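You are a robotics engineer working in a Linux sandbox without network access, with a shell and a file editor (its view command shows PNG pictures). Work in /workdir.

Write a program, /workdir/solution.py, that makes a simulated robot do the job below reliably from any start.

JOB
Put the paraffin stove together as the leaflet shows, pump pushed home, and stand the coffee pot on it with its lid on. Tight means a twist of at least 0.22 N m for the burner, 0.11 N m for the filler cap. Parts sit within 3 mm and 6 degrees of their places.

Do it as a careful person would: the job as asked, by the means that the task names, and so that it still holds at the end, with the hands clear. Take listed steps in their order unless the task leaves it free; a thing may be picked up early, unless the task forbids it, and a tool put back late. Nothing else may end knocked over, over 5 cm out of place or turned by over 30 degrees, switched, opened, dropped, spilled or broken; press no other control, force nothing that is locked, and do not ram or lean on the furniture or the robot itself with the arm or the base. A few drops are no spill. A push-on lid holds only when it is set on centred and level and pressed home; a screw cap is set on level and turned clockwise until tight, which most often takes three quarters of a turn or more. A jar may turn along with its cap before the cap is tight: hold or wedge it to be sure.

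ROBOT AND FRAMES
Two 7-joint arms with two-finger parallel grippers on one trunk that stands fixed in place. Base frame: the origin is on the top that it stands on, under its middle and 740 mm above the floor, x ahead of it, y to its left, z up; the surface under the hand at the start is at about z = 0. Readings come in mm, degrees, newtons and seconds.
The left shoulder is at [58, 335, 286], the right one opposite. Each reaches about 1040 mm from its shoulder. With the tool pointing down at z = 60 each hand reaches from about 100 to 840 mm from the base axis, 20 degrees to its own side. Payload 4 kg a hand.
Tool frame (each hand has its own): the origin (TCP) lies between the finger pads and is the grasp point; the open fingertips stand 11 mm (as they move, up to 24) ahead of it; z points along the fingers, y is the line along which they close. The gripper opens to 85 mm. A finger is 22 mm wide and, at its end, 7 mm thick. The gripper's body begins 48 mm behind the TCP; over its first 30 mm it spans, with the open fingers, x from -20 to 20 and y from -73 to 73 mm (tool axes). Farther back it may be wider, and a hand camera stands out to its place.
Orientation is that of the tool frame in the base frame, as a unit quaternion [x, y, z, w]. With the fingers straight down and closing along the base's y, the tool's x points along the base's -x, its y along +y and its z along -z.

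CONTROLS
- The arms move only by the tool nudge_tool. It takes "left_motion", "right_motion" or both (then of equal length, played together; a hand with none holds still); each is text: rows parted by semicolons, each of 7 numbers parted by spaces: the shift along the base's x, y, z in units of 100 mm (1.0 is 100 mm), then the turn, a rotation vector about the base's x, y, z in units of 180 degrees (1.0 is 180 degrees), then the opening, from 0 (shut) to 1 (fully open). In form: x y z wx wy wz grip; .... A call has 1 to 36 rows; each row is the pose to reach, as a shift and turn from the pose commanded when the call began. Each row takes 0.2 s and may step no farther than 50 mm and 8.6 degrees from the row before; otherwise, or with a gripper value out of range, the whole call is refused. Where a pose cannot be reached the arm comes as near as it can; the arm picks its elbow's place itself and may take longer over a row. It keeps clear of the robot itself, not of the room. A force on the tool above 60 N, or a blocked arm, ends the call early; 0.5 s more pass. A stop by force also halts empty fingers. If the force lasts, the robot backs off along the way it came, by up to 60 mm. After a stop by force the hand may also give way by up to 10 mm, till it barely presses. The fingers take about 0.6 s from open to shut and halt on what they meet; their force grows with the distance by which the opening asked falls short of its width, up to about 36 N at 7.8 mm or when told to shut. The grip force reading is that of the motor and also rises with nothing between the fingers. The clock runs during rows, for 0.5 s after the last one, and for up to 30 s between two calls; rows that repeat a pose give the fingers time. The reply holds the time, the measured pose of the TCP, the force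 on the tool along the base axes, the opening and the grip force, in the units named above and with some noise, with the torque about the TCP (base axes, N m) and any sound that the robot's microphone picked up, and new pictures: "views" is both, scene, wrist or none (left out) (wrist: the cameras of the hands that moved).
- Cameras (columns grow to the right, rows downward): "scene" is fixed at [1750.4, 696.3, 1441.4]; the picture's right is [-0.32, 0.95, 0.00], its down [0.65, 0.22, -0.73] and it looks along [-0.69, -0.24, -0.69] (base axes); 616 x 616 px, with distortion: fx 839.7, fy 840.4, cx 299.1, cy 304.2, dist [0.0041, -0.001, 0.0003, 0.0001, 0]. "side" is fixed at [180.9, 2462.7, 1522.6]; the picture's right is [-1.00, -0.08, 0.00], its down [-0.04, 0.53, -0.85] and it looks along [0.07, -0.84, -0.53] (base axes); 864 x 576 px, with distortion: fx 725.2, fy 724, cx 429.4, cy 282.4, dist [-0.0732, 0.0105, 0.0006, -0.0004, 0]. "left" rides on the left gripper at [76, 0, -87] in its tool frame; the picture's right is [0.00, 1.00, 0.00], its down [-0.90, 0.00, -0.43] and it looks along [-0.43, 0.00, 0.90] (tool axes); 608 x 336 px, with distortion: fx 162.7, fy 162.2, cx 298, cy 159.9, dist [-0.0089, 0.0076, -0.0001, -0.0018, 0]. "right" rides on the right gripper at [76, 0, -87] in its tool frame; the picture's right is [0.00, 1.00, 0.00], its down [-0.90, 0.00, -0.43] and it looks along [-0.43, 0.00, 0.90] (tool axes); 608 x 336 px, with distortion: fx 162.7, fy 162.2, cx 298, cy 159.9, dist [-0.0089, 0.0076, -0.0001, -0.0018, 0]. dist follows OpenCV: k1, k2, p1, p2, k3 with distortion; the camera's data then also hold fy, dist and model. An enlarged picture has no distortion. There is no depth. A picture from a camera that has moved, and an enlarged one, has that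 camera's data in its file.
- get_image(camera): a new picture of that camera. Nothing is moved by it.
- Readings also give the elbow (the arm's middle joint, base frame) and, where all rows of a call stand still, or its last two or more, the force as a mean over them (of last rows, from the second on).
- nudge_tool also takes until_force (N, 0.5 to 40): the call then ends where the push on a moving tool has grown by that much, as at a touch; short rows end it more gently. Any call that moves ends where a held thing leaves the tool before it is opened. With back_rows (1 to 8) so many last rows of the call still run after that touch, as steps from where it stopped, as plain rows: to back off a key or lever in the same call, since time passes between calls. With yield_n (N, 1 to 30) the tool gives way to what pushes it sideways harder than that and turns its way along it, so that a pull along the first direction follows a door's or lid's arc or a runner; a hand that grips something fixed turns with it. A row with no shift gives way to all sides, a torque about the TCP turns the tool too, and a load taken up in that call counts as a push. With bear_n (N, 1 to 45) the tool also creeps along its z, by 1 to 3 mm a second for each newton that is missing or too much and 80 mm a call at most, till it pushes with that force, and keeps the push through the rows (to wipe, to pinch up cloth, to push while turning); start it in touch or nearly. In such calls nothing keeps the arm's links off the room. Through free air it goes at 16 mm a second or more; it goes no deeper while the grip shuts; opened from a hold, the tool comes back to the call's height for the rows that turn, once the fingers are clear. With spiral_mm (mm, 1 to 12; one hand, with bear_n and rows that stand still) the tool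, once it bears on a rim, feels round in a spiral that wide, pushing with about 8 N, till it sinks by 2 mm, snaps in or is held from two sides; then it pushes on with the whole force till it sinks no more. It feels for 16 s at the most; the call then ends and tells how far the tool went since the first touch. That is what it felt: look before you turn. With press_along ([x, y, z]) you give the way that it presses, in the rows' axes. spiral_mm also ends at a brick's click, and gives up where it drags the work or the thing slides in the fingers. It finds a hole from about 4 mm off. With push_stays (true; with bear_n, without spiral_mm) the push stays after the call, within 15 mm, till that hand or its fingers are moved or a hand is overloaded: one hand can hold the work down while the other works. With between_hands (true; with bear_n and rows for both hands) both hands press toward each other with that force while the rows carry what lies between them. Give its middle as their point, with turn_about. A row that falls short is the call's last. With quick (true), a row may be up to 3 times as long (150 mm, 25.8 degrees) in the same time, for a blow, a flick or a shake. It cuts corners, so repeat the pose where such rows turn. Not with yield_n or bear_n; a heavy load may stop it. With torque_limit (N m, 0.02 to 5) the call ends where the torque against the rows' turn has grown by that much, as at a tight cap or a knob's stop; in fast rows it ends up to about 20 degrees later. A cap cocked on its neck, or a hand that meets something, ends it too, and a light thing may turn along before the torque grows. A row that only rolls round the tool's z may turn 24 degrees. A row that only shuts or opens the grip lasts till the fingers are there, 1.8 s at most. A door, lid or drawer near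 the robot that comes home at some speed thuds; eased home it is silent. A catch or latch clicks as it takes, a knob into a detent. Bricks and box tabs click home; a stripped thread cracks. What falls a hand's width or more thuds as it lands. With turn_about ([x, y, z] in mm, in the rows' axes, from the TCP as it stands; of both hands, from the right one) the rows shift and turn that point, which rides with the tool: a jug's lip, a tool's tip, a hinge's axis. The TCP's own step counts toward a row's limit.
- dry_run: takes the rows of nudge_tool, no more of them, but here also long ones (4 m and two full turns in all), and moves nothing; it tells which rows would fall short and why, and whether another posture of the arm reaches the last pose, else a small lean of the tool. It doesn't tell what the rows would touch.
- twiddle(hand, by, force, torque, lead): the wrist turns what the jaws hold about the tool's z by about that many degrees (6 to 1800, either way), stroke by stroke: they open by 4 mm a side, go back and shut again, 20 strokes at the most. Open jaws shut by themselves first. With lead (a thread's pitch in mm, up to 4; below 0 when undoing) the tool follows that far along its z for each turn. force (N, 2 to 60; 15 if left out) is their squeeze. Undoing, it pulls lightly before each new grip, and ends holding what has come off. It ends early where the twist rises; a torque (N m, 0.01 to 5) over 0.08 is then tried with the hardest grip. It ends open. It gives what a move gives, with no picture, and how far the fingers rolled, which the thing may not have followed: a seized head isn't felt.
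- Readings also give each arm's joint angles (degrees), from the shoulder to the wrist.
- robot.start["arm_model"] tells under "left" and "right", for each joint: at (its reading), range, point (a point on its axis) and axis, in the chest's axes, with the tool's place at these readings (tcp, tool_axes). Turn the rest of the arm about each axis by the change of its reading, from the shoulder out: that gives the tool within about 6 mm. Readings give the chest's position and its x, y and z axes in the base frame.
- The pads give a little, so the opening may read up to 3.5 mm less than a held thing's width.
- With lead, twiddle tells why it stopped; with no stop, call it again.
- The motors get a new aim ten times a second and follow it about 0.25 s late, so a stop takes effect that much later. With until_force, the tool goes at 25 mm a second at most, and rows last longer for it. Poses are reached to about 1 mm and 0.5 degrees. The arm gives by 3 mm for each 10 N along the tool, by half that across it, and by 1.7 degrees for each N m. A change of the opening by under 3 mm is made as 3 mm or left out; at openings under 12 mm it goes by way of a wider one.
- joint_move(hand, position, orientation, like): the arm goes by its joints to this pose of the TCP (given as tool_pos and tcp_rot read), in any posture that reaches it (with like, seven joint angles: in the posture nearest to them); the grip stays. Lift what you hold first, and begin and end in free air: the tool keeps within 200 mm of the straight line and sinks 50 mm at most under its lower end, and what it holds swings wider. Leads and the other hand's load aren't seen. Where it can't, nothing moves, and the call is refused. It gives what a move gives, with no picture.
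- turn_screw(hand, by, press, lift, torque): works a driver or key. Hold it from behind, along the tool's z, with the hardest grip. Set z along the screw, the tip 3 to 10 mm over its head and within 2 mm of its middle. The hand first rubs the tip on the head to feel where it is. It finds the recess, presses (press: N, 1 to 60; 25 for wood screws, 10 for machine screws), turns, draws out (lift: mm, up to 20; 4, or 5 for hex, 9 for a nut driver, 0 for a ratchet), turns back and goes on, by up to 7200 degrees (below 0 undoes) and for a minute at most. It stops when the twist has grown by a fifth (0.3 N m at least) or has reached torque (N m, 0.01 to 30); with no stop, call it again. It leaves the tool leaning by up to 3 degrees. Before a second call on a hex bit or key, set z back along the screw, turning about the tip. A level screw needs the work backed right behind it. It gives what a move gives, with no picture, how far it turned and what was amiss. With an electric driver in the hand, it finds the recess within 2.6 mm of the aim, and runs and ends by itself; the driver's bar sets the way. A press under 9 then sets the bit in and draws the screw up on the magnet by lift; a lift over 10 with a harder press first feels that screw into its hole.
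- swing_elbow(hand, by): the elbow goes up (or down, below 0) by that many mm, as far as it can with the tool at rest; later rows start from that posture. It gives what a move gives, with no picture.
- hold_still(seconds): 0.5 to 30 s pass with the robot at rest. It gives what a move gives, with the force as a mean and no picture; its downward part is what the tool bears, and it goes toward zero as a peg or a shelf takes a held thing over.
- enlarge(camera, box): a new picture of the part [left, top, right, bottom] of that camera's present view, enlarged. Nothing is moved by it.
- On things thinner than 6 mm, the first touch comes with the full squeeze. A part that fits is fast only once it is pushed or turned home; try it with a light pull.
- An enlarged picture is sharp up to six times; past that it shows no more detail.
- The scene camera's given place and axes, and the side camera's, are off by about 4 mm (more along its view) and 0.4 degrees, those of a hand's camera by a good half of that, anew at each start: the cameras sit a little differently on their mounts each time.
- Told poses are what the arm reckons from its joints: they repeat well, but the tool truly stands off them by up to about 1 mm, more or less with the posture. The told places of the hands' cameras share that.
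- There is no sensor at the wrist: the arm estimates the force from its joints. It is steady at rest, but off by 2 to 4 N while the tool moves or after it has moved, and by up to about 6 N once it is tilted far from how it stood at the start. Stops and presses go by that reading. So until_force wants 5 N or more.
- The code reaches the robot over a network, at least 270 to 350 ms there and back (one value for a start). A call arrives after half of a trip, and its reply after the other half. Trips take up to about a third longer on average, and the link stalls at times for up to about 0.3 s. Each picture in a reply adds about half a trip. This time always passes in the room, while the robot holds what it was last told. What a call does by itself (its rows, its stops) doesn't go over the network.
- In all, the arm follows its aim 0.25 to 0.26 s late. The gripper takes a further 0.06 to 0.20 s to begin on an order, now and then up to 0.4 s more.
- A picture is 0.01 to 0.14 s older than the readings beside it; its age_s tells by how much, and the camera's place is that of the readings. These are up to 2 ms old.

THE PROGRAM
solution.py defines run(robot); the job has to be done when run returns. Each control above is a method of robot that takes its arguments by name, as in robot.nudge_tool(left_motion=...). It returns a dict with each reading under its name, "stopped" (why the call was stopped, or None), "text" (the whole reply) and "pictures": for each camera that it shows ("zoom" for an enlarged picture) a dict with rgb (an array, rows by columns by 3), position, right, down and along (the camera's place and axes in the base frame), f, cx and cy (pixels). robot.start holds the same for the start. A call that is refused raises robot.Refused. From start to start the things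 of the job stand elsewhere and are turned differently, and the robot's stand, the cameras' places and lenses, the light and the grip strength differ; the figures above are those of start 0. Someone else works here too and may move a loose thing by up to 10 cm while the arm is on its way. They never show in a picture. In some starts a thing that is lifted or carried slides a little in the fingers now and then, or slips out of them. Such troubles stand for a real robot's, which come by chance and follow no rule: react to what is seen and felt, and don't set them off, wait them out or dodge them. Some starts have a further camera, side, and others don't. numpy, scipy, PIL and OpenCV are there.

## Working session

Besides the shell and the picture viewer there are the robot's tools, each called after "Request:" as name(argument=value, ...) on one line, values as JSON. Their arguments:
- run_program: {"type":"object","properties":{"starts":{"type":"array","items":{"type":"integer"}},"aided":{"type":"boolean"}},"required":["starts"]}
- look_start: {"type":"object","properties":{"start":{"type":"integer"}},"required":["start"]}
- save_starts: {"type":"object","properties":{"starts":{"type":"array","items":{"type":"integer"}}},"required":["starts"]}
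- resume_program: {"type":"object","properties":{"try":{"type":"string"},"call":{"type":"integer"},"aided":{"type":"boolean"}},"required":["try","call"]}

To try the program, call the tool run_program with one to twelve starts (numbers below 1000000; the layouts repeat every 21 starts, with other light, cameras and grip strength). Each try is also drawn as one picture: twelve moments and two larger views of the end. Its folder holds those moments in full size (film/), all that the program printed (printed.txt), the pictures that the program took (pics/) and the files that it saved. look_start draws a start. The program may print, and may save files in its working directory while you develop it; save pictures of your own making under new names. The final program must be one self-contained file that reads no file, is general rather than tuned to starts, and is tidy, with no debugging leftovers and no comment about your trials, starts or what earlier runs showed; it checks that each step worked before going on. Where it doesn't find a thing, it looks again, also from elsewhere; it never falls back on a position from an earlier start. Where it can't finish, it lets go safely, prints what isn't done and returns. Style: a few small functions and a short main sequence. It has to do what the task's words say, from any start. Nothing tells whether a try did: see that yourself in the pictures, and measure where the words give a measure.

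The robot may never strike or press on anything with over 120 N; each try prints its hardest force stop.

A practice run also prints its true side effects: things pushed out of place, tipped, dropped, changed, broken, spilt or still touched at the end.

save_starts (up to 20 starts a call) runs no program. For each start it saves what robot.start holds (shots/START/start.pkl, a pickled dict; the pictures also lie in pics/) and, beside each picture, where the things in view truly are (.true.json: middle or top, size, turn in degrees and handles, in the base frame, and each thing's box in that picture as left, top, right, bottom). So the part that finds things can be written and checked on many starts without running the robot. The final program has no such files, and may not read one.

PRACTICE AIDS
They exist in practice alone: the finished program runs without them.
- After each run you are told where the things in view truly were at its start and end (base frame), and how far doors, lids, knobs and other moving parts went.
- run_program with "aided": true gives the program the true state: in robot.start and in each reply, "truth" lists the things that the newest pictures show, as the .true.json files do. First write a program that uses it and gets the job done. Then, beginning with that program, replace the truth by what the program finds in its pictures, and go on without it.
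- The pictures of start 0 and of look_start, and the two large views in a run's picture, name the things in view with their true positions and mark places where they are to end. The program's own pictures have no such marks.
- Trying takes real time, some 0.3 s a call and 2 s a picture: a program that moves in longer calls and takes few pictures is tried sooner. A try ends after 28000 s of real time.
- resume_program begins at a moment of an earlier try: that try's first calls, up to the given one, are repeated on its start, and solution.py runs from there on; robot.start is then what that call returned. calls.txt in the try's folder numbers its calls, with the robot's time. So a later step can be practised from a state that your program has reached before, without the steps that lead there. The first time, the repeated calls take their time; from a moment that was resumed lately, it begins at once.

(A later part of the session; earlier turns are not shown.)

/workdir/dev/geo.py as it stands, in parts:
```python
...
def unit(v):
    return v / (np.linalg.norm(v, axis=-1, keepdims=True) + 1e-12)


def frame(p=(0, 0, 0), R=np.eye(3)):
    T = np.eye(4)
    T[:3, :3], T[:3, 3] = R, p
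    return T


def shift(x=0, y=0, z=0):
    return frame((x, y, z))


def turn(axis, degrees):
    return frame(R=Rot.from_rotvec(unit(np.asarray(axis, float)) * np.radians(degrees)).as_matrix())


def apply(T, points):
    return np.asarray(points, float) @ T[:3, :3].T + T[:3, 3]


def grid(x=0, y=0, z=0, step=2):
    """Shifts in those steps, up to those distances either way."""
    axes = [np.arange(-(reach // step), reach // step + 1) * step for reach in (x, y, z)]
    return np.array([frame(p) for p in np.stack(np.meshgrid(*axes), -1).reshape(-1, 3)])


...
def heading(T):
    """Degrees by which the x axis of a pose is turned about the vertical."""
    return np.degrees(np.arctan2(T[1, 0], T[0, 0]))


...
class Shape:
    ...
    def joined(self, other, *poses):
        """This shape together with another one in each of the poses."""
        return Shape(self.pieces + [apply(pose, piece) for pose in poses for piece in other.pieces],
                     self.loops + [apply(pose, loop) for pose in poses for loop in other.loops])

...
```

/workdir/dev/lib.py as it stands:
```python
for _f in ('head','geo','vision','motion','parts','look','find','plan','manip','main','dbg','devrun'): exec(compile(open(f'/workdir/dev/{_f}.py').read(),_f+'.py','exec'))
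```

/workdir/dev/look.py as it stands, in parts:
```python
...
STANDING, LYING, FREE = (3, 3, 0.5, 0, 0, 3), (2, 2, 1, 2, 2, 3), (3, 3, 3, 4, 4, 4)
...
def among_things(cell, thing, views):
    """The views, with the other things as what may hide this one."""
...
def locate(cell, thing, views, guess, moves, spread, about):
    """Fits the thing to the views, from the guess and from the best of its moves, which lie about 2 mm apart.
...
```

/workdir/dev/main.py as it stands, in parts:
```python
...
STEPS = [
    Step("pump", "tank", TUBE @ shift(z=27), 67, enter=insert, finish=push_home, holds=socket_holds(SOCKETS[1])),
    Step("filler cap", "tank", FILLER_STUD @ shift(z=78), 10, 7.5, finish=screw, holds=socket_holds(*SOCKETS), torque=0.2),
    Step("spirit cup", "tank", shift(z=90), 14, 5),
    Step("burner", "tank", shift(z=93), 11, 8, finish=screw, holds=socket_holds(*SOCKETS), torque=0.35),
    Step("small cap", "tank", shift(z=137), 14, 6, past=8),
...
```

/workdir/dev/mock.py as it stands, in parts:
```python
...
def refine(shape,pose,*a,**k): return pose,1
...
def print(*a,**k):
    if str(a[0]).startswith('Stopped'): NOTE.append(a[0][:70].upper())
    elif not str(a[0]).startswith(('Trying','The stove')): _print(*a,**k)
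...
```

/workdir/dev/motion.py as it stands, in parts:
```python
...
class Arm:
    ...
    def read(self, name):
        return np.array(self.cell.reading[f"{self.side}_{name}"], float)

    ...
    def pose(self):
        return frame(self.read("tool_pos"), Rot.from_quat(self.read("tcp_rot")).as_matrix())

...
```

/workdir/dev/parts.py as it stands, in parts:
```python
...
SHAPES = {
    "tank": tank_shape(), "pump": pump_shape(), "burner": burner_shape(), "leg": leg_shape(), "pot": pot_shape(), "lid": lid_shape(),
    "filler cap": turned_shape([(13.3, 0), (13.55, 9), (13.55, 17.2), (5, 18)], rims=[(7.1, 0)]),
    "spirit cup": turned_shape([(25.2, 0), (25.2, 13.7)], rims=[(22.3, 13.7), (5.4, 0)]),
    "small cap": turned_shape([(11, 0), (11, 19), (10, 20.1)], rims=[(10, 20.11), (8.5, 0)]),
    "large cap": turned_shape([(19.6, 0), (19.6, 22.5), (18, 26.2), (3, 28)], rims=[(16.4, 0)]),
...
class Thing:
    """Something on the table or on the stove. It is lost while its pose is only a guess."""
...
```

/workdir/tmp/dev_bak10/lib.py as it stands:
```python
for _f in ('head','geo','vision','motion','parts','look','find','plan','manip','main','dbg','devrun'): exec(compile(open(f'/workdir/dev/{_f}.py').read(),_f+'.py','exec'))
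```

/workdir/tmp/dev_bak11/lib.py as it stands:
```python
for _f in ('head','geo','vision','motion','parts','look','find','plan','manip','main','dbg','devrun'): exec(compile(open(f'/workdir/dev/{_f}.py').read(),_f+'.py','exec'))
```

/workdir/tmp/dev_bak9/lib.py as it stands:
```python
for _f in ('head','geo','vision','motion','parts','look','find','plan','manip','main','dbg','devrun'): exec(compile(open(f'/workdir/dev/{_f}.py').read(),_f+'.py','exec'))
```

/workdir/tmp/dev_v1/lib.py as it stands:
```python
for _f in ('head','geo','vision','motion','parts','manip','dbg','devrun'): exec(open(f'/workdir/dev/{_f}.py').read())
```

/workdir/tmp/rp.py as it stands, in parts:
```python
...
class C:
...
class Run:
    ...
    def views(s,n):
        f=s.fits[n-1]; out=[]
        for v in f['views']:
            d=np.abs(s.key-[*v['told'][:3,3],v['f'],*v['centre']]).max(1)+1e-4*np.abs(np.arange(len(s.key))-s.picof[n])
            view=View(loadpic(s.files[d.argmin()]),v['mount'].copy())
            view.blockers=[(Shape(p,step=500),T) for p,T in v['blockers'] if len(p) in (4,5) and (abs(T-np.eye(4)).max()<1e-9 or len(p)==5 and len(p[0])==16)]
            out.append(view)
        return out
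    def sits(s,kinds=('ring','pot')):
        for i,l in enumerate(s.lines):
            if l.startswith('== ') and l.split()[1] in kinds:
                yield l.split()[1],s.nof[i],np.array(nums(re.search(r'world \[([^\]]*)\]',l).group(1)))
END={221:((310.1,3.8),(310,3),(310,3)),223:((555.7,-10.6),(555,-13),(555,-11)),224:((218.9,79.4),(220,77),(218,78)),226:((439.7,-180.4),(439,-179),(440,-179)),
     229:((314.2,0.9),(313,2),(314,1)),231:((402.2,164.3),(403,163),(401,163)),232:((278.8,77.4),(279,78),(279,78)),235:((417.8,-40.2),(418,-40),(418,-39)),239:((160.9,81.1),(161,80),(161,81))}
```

```bash
cd /workdir && cat > tmp/rp3.py <<'E'
exec(open('/workdir/tmp/rp.py').read())
RIGID=SHAPES['tank']
for st in STEPS[:2]+STEPS[3:4]: RIGID=RIGID.joined(SHAPES[st.kind],st.seat)
def measure(R,kind,n,others,variant):
    V=R.views(n-1); base=Thing('tank',R.fits[n-2]['pose']); base.shape=R.stove
    thing=Thing(kind,R.fits[n-1]['pose']); cell=C(); cell.things=[base,thing]+[Thing(k,p) for k,p in others.items() if k!=kind]
    if variant['rigid']:
        base.shape=RIGID; cell.things+=[Thing('leg',base.pose@STEPS[6+i].seat@R.legs[i]) for i in range(3)]+[Thing('spirit cup',base.pose@STEPS[2].seat)]
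    pairs=[V[:2],V[2:]] if len(V)==4 else [V]; info=[]
    for pair in pairs:
        m0=pair[0].mount.copy(); pair[0].mount=pair[1].mount=m0.copy()
        for reach,play in variant['steps']:
            sc=refine(base.shape,base.pose,among_things(cell,base,pair),np.zeros(6),reach,mount=pair[0].mount,play=play)[1]
        d=inv(m0)@pair[0].mount; info.append(f'{sc:.2f}/{norm(d[:3,3]):.1f}')
    goal=base.pose@shift(z=176 if kind=='ring' else 186); mid=apply(goal,thing.shape.middle)
    sc=locate(cell,thing,[p[0] for p in pairs],goal,grid(6,6,14),FREE,frame(mid))
    joint=thing.middle-mid; H=np.zeros((2,2)); b=np.zeros(2); per=[]
    for v in among_things(cell,thing,[p[0] for p in pairs]):
        level=shift(*joint[:2])@goal@turn(Z,heading(inv(goal)@thing.pose))
        p=refine(thing.shape,level,[v],(3,3,0,0,0,3),3)[0]; d=(apply(p,thing.shape.middle)-mid)[:2]
        ray=unit(v.pose[:3,3]-mid); a=np.cross(Z,ray)[:2]; Wt=np.outer(a,a)+variant.get('w',0.05)*np.eye(2); H+=Wt; b+=Wt@d
        per.append((np.degrees(np.arctan2(ray[1],ray[0])),np.degrees(np.arccos(ray[2])),*d))
    return joint,np.linalg.solve(H,b),per,info
VAR=[dict(steps=[(2,.7)],rigid=0),dict(steps=[(6,.7),(2,.3)],rigid=0),dict(steps=[(6,.7),(2,.3)],rigid=1)]
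if len(sys.argv)>1:
  for s in map(int,sys.argv[1:]):
    R=Run(f'035_start{s}'); e=np.array(END[s]); print(s,'true ring',e[1]-e[0],'pot',e[2]-e[0]+apply(turn(Z,heading(R.fits[-3]['pose'])),[0.6,0,0])[:2]); 
    S=list(R.sits())
    for j,(kind,n,w) in enumerate(S):
        if j<len(S)-9: continue
        others={}
        if kind=='pot': others['ring']=[R.fits[m-1]['pose'] for k,m,_ in S[:j] if k=='ring'][-1]
        elif j and j+1<len(S) and S[j+1][0]=='pot' and S[j+1][1]-n<=2: others['pot']=R.fits[S[j+1][1]-1]['pose']
        res=[measure(R,kind,n,others,v) for v in VAR]
        print(f'  {kind:4s} {n}',*[f'| {r[0][:2].round(1)} > {r[1].round(1)}' for i,r in enumerate(res)],'|',*[f'az{p[0]:.0f} sl{p[1]:.0f} ({p[2]:.1f},{p[3]:.1f})' for p in res[2][2]],flush=True)
E
(OMP_NUM_THREADS=1 timeout 570 python3 tmp/rp3.py 223 226 229 > tmp/o0.txt 2>&1 & OMP_NUM_THREADS=1 timeout 570 python3 tmp/rp3.py 224 235 239 > tmp/o1.txt 2>&1; wait); cat tmp/o0.txt tmp/o1.txt | sed 's/  */ /g'
```

```text
223 true ring [-0.7 -2.4] pot [-0.13 -0.6 ]
 pot 170 | [ 0.1 -0.7] > [ 0.7 -1.6] | [-2.1 -2.7] > [-1.8 -3. ] | [-2.3 -1.1] > [-2.2 -2. ] | az155 sl30 (-2.0,-1.6) az74 sl74 (-2.9,-4.5)
 ring 172 | [-0.5 -0.2] > [-0.1 -0.4] | [-0.5 -0.1] > [-0. -0.4] | [-0.4 -0.6] > [ 0.3 -0.8] | az151 sl45 (-0.4,-0.5) az74 sl54 (0.4,-0.7)
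 pot 174 | [-0.3 -1.9] > [ 0.7 -2.7] | [-0.2 -1.9] > [ 0.8 -2.7] | [-0. -2.2] > [ 1.2 -3.7] | az151 sl53 (0.3,-3.1) az74 sl64 (0.9,-4.7)
 ring 176 | [-0.4 -0.2] > [-0. -0.4] | [-0.4 -0.3] > [-0. -0.5] | [-0.5 -0.5] > [ 0.3 -0.8] | az150 sl45 (-0.5,-0.4) az74 sl55 (0.4,-0.8)
 pot 184 | [ 0.1 -0.7] > [-1.1 -0.3] | [-0.3 -0.2] > [-1. -0.] | [ 0.9 -1.3] > [ 0.5 -1. ] | az-11 sl23 (0.6,-1.2) az-105 sl74 (0.6,-0.6)
 ring 186 | [-0.7 -1.4] > [-0.6 -1.2] | [-0.3 -1.7] > [-0.4 -1.3] | [-0.1 -1.2] > [ 0.5 -0.6] | az-90 sl45 (0.6,-1.8) az179 sl54 (0.0,-0.5)
 pot 188 | [-1.3 0.2] > [-0.9 0.2] | [-0.9 -0.4] > [-0.2 0. ] | [ 0.1 -0. ] > [1.2 0.9] | az-90 sl53 (1.2,1.6) az179 sl64 (1.3,0.9)
 ring 198 | [-0.3 -1.7] > [-0.3 -1.6] | [-0.4 -1.7] > [-0.3 -1.6] | [-0.3 -2.2] > [-0.6 -2.3] | az-180 sl46 (-0.4,-2.3) az89 sl55 (-0.6,-1.6)
 pot 200 | [-0.9 -0.2] > [-0.6 -0.3] | [-0.9 -0.1] > [-0.6 -0.2] | [-1.1 -0.5] > [-1. -1.1] | az-180 sl54 (0.1,-1.0) az89 sl65 (-1.0,-1.8)
226 true ring [-0.7 1.4] pot [0.31 2. ]
 ring 112 | [ 0.6 -1.2] > [ 0.7 -1.1] | [ 0.6 -1.3] > [ 0.7 -1.1] | [ 0.3 -0.8] > [ 0.3 -1.6] | az35 sl28 (1.5,-1.1) az-90 sl54 (0.2,-1.2)
 ring 114 | [ 0.5 -1.3] > [ 0.5 -1.4] | [ 0.6 -1.3] > [ 0.5 -1.4] | [ 0.3 -1.5] > [ 0.3 -1.7] | az-91 sl45 (0.3,-1.0) az180 sl55 (1.0,-1.7)
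 ring 122 | [-0.3 1.3] > [-0.3 1.3] | [-0.2 0.9] > [0.2 1. ] | [0.4 0.9] > [0.4 1. ] | az24 sl28 (0.6,1.1) az150 sl55 (0.2,1.0)
 ring 124 | [-0.3 1.2] > [-0.2 1.2] | [-0.3 1.2] > [-0.2 1.2] | [-0. 0.8] > [0.1 0.8] | az105 sl45 (0.1,0.9) az166 sl34 (-0.5,0.9)
 pot 132 | [0.3 0.7] > [-0.4 1.1] | [0.3 0.7] > [-0.5 1. ] | [-0.1 1.5] > [0. 1.8] | az-161 sl23 (-0.1,1.4) az-74 sl52 (-0.3,2.8)
 ring 134 | [-0.5 1.3] > [-0.6 1.3] | [-0.4 1.2] > [-0.6 1.3] | [-0.6 1.6] > [-0.5 1.7] | az179 sl45 (-0.8,1.7) az89 sl55 (-0.5,1.6)
 pot 136 | [0.4 1.3] > [0.4 1.2] | [0.4 1.2] > [0.4 1.1] | [0.3 1.5] > [0.5 1.5] | az179 sl53 (0.4,1.6) az89 sl65 (0.5,0.0)
 ring 146 | [-0.9 1.7] > [-0.9 2.7] | [-0.9 1.6] > [-0.9 2.6] | [-1. 1.7] > [-1.3 2.4] | az119 sl45 (-0.8,1.5) az61 sl44 (-1.4,2.5)
 pot 148 | [0.6 1.8] > [0.7 2.3] | [0.6 1.8] > [0.7 2.3] | [-0.1 2.1] > [-0.2 2.3] | az119 sl53 (0.6,1.1) az61 sl53 (-0.5,1.9)
229 true ring [-1.2 1.1] pot [-0.4 -0.47]
 ring 96 | [-0.7 0.3] > [-0.7 0.4] | [-0.7 0.3] > [-0.7 0.4] | [-0.2 0.1] > [-0.2 -0.2] | az-177 sl28 (0.9,-0.1) az-46 sl54 (-0.9,0.4)
 ring 98 | [-0.5 0.5] > [-0.6 0.4] | [-0.5 0.5] > [-0.6 0.4] | [-0.5 0.3] > [-0.5 0.1] | az-46 sl44 (-0.9,0.6) az45 sl54 (-0.8,-0.2)
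 pot 106 | [0.4 0.2] > [0.4 0.1] | [0.4 0.2] > [0.4 0.1] | [0. 1.2] > [0.2 0.6] | az90 sl23 (-0.2,1.9) az45 sl41 (0.8,0.8)
 ring 108 | [-0.8 0.5] > [-0.7 0.4] | [-0.8 0.5] > [-0.7 0.4] | [-0.7 1.1] > [-0.4 0.9] | az149 sl45 (-0.7,1.2) az60 sl54 (-0.9,-0.1)
 pot 110 | [-0.2 -0.2] > [ 0.1 -0.6] | [-0.2 -0.2] > [ 0.1 -0.6] | [-0.1 0.5] > [ 0.7 -0.1] | az149 sl53 (0.6,0.1) az60 sl64 (-0.4,-1.9)
 ring 120 | [-0.9 0.5] > [-0.8 0.3] | [-0.9 0.5] > [-0.8 0.2] | [-0.8 0.5] > [-0.7 0.2] | az-61 sl44 (-1.1,1.1) az45 sl54 (-0.8,-0.0)
 pot 122 | [ 0. -0.5] > [ 0.1 -0.6] | [-0. -0.5] > [ 0.1 -0.6] | [ 0.2 -0.4] > [-0. -0.9] | az-61 sl53 (-0.9,0.6) az45 sl64 (-0.6,-1.5)
224 true ring [ 1.1 -2.4] pot [-0.47 -1.82]
 ring 159 | [ 1.4 -0.5] > [ 1.6 -0.4] | [ 1.2 -0.3] > [ 1.5 -0.3] | [ 1. -0.8] > [ 1.5 -1. ] | az-110 sl28 (1.9,-0.2) az-15 sl45 (0.6,-0.9)
 ring 161 | [ 0.5 -0.4] > [ 0.8 -0.5] | [0.2 0. ] > [ 0.8 -0.3] | [ 0.8 -1. ] > [ 0.7 -0.9] | az-30 sl45 (0.5,-0.7) az60 sl54 (0.3,-1.6)
 pot 169 | [-0.1 -0.5] > [ 0.2 -0.5] | [ 0. -0.4] > [ 0.1 -0.5] | [-1.9 -1. ] > [-2.4 -1.7] | az67 sl22 (-1.8,-0.4) az-30 sl52 (-2.2,-1.9)
 ring 171 | [ 1.3 -0.9] > [ 1.3 -0.9] | [ 1.3 -0.8] > [ 1.4 -0.8] | [ 0.3 -2.2] > [ 0.4 -2.2] | az-135 sl45 (0.5,-1.9) az136 sl44 (1.0,-2.8)
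 pot 173 | [-0.7 -0.5] > [-0.7 -0.2] | [-0.7 -0.4] > [-0.6 -0.1] | [-2. -1.6] > [-2.2 -1.3] | az-135 sl53 (-1.2,-0.1) az136 sl52 (-0.7,-2.9)
 ring 178 | [ 1.3 -0.9] > [ 1.3 -0.9] | [ 1.2 -0.8] > [ 1.4 -0.8] | [ 0.3 -2.2] > [ 0.3 -2.1] | az-135 sl45 (0.4,-1.9) az135 sl44 (1.0,-2.8)
 pot 180 | [-0.6 -0.4] > [-0.6 -0.2] | [-0.5 -0.3] > [-0.6 -0. ] | [-1.9 -1.8] > [-2.2 -1.6] | az-134 sl53 (-1.2,-0.4) az135 sl53 (-0.9,-3.0)
 ring 190 | [ 0.4 -0.7] > [ 0.4 -0.7] | [ 0.4 -0.6] > [ 0.4 -0.7] | [ 0.5 -2.4] > [ 0.5 -2.3] | az-45 sl45 (0.3,-2.1) az45 sl54 (0.0,-2.8)
 pot 192 | [-1.5 0.6] > [-1.9 0.5] | [-1.5 0.8] > [-1.9 0.6] | [-1.5 -0.9] > [-1.8 -0.7] | az-45 sl54 (-2.0,-0.4) az45 sl64 (-2.5,-1.5)
235 true ring [0.2 0.2] pot [0.8 1.2]
 ring 112 | [0.3 0.6] > [0.3 0.9] | [0.3 0.7] > [0.3 0.9] | [0.1 0.8] > [0.2 1.5] | az-65 sl27 (-1.0,2.9) az-105 sl74 (0.3,1.5)
 ring 114 | [0.3 0.7] > [0.3 0.9] | [0.3 0.7] > [0.3 0.9] | [0.3 0.7] > [0.2 1.1] | az-90 sl44 (0.1,1.0) az180 sl54 (1.3,1.1)
 pot 122 | [-0.3 0.4] > [-0.4 0.6] | [-0.3 0.4] > [-0.4 0.5] | [-0.4 0.8] > [0. 0.6] | az-39 sl23 (0.7,-0.1) az-105 sl42 (0.2,1.5)
 ring 124 | [0.2 0.3] > [0.1 0.3] | [0.1 0.3] > [0.1 0.3] | [0.7 0.7] > [0.6 0.7] | az135 sl44 (1.0,0.4) az45 sl55 (0.5,0.7)
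 pot 126 | [-1. 0.9] > [-0.8 0.5] | [-1. 0.9] > [-0.8 0.5] | [-0.2 1.3] > [-0.1 1.1] | az135 sl52 (0.7,0.5) az45 sl64 (-1.0,0.3)
 ring 136 | [0.3 0.9] > [0.2 1.1] | [0.4 0.9] > [0.2 1.1] | [0.1 0.9] > [0.1 1.1] | az-75 sl44 (-0.0,1.3) az-165 sl54 (1.1,1.4)
 pot 138 | [-0.5 1.6] > [-0.1 1.8] | [-0.5 1.6] > [-0.1 1.9] | [-0.6 1.4] > [0.2 1.6] | az-75 sl52 (-0.2,2.8) az-165 sl64 (1.3,1.8)
239 true ring [ 0.1 -1.1] pot [ 0.53 -0.52]
 ring 163 | [ 0.4 -0.1] > [ 0.4 -0.1] | [ 0.3 -0.2] > [ 0.3 -0.2] | [-0.8 -0.6] > [-1. -0.4] | az144 sl28 (-1.1,-0.5) az15 sl54 (-0.6,-0.3)
 ring 165 | [-0.5 -0.7] > [-0.5 -0.7] | [-0.5 -0.7] > [-0.5 -0.7] | [-0.6 -0.5] > [-0.7 -0.4] | az-16 sl45 (-0.8,-0.3) az60 sl54 (-0.9,-0.8)
 pot 173 | [-0.2 0.3] > [-0.6 0.3] | [-0.2 0.3] > [-0.6 0.3] | [-0.6 0.9] > [-0.5 1.3] | az9 sl22 (-0.7,0.8) az-75 sl60 (-1.0,3.2)
 ring 175 | [-0.4 -0.4] > [-0.4 -0.4] | [-0.4 -0.4] > [-0.4 -0.4] | [-0.2 -0.2] > [-0.1 -0.3] | az-45 sl44 (-0.6,0.3) az45 sl54 (-0.4,-0.5)
 pot 177 | [-0.5 0.6] > [-1.1 1. ] | [-0.6 0.6] > [-1.1 1. ] | [-0.4 1.2] > [-1.2 1.2] | az-45 sl53 (-1.7,1.9) az45 sl64 (-2.6,-0.2)
 ring 183 | [-0.5 -0.5] > [-0.5 -0.4] | [-0.5 -0.5] > [-0.5 -0.4] | [-0.2 -0.2] > [-0.2 -0.2] | az-46 sl45 (-0.7,0.2) az45 sl54 (-0.5,-0.5)
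 pot 185 | [-0.6 0.6] > [-1.1 0.9] | [-0.6 0.6] > [-1.1 0.9] | [-0.6 1.2] > [-1.3 1.1] | az-46 sl53 (-1.9,2.0) az45 sl64 (-2.6,-0.3)
 ring 195 | [-0.3 -0.5] > [-0.3 -0.5] | [-0.4 -0.6] > [-0.4 -0.5] | [ 0. -0.1] > [-0.1 -0. ] | az-60 sl45 (-0.2,0.3) az30 sl54 (-0.4,-0.2)
 pot 197 | [-0.8 0.3] > [-0.9 0.4] | [-0.9 0.3] > [-0.9 0.3] | [-0.3 1.1] > [-0.1 0.7] | az-60 sl53 (-0.4,1.7) az30 sl64 (-1.7,-0.3)
```

```bash
cd /workdir; wc dev/*.py
```

```text
    21    102    917 dev/a1.py
    44    120   2282 dev/base0.py
    59    267   4595 dev/bundle.py
    57    190   3052 dev/dbg.py
    73    607   4707 dev/devrun.py
    44    146   2520 dev/e1.py
    49    323   2774 dev/e10.py
    32    136   1773 dev/e11.py
    36    196   1815 dev/e12.py
    40    272   2414 dev/e13.py
    24    155   1197 dev/e2.py
    26    143   1348 dev/e3.py
    44    334   2632 dev/e4.py
    28    213   1820 dev/e5.py
    22    141   1126 dev/e6.py
    36    198   1875 dev/e7.py
    27    214   1766 dev/e8.py
    15     99    873 dev/e9.py
     8     23    334 dev/ed.py
     6     18    309 dev/ed2.py
   206   1475  11441 dev/find.py
   188   1056   8152 dev/geo.py
    12     45    348 dev/head.py
     1      5    171 dev/lib.py
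    95    740   5532 dev/look.py
   136    671   5808 dev/main.py
   292   1585  12802 dev/manip.py
    97    377   5546 dev/mock.py
    12     42    616 dev/mont.py
   407   2859  22313 dev/motion.py
     1      0      1 dev/none.py
    25     84   2679 dev/par.py
   150   1017   7525 dev/parts.py
   344   2540  19642 dev/plan.py
    18     69   1043 dev/rv.py
    18     79    854 dev/stack.py
     8     21    391 dev/sv.py
    25     98   1497 dev/truth.py
   190   1416  10681 dev/vision.py
    30    204   1822 dev/x.py
  2946  18280 158993 total
```

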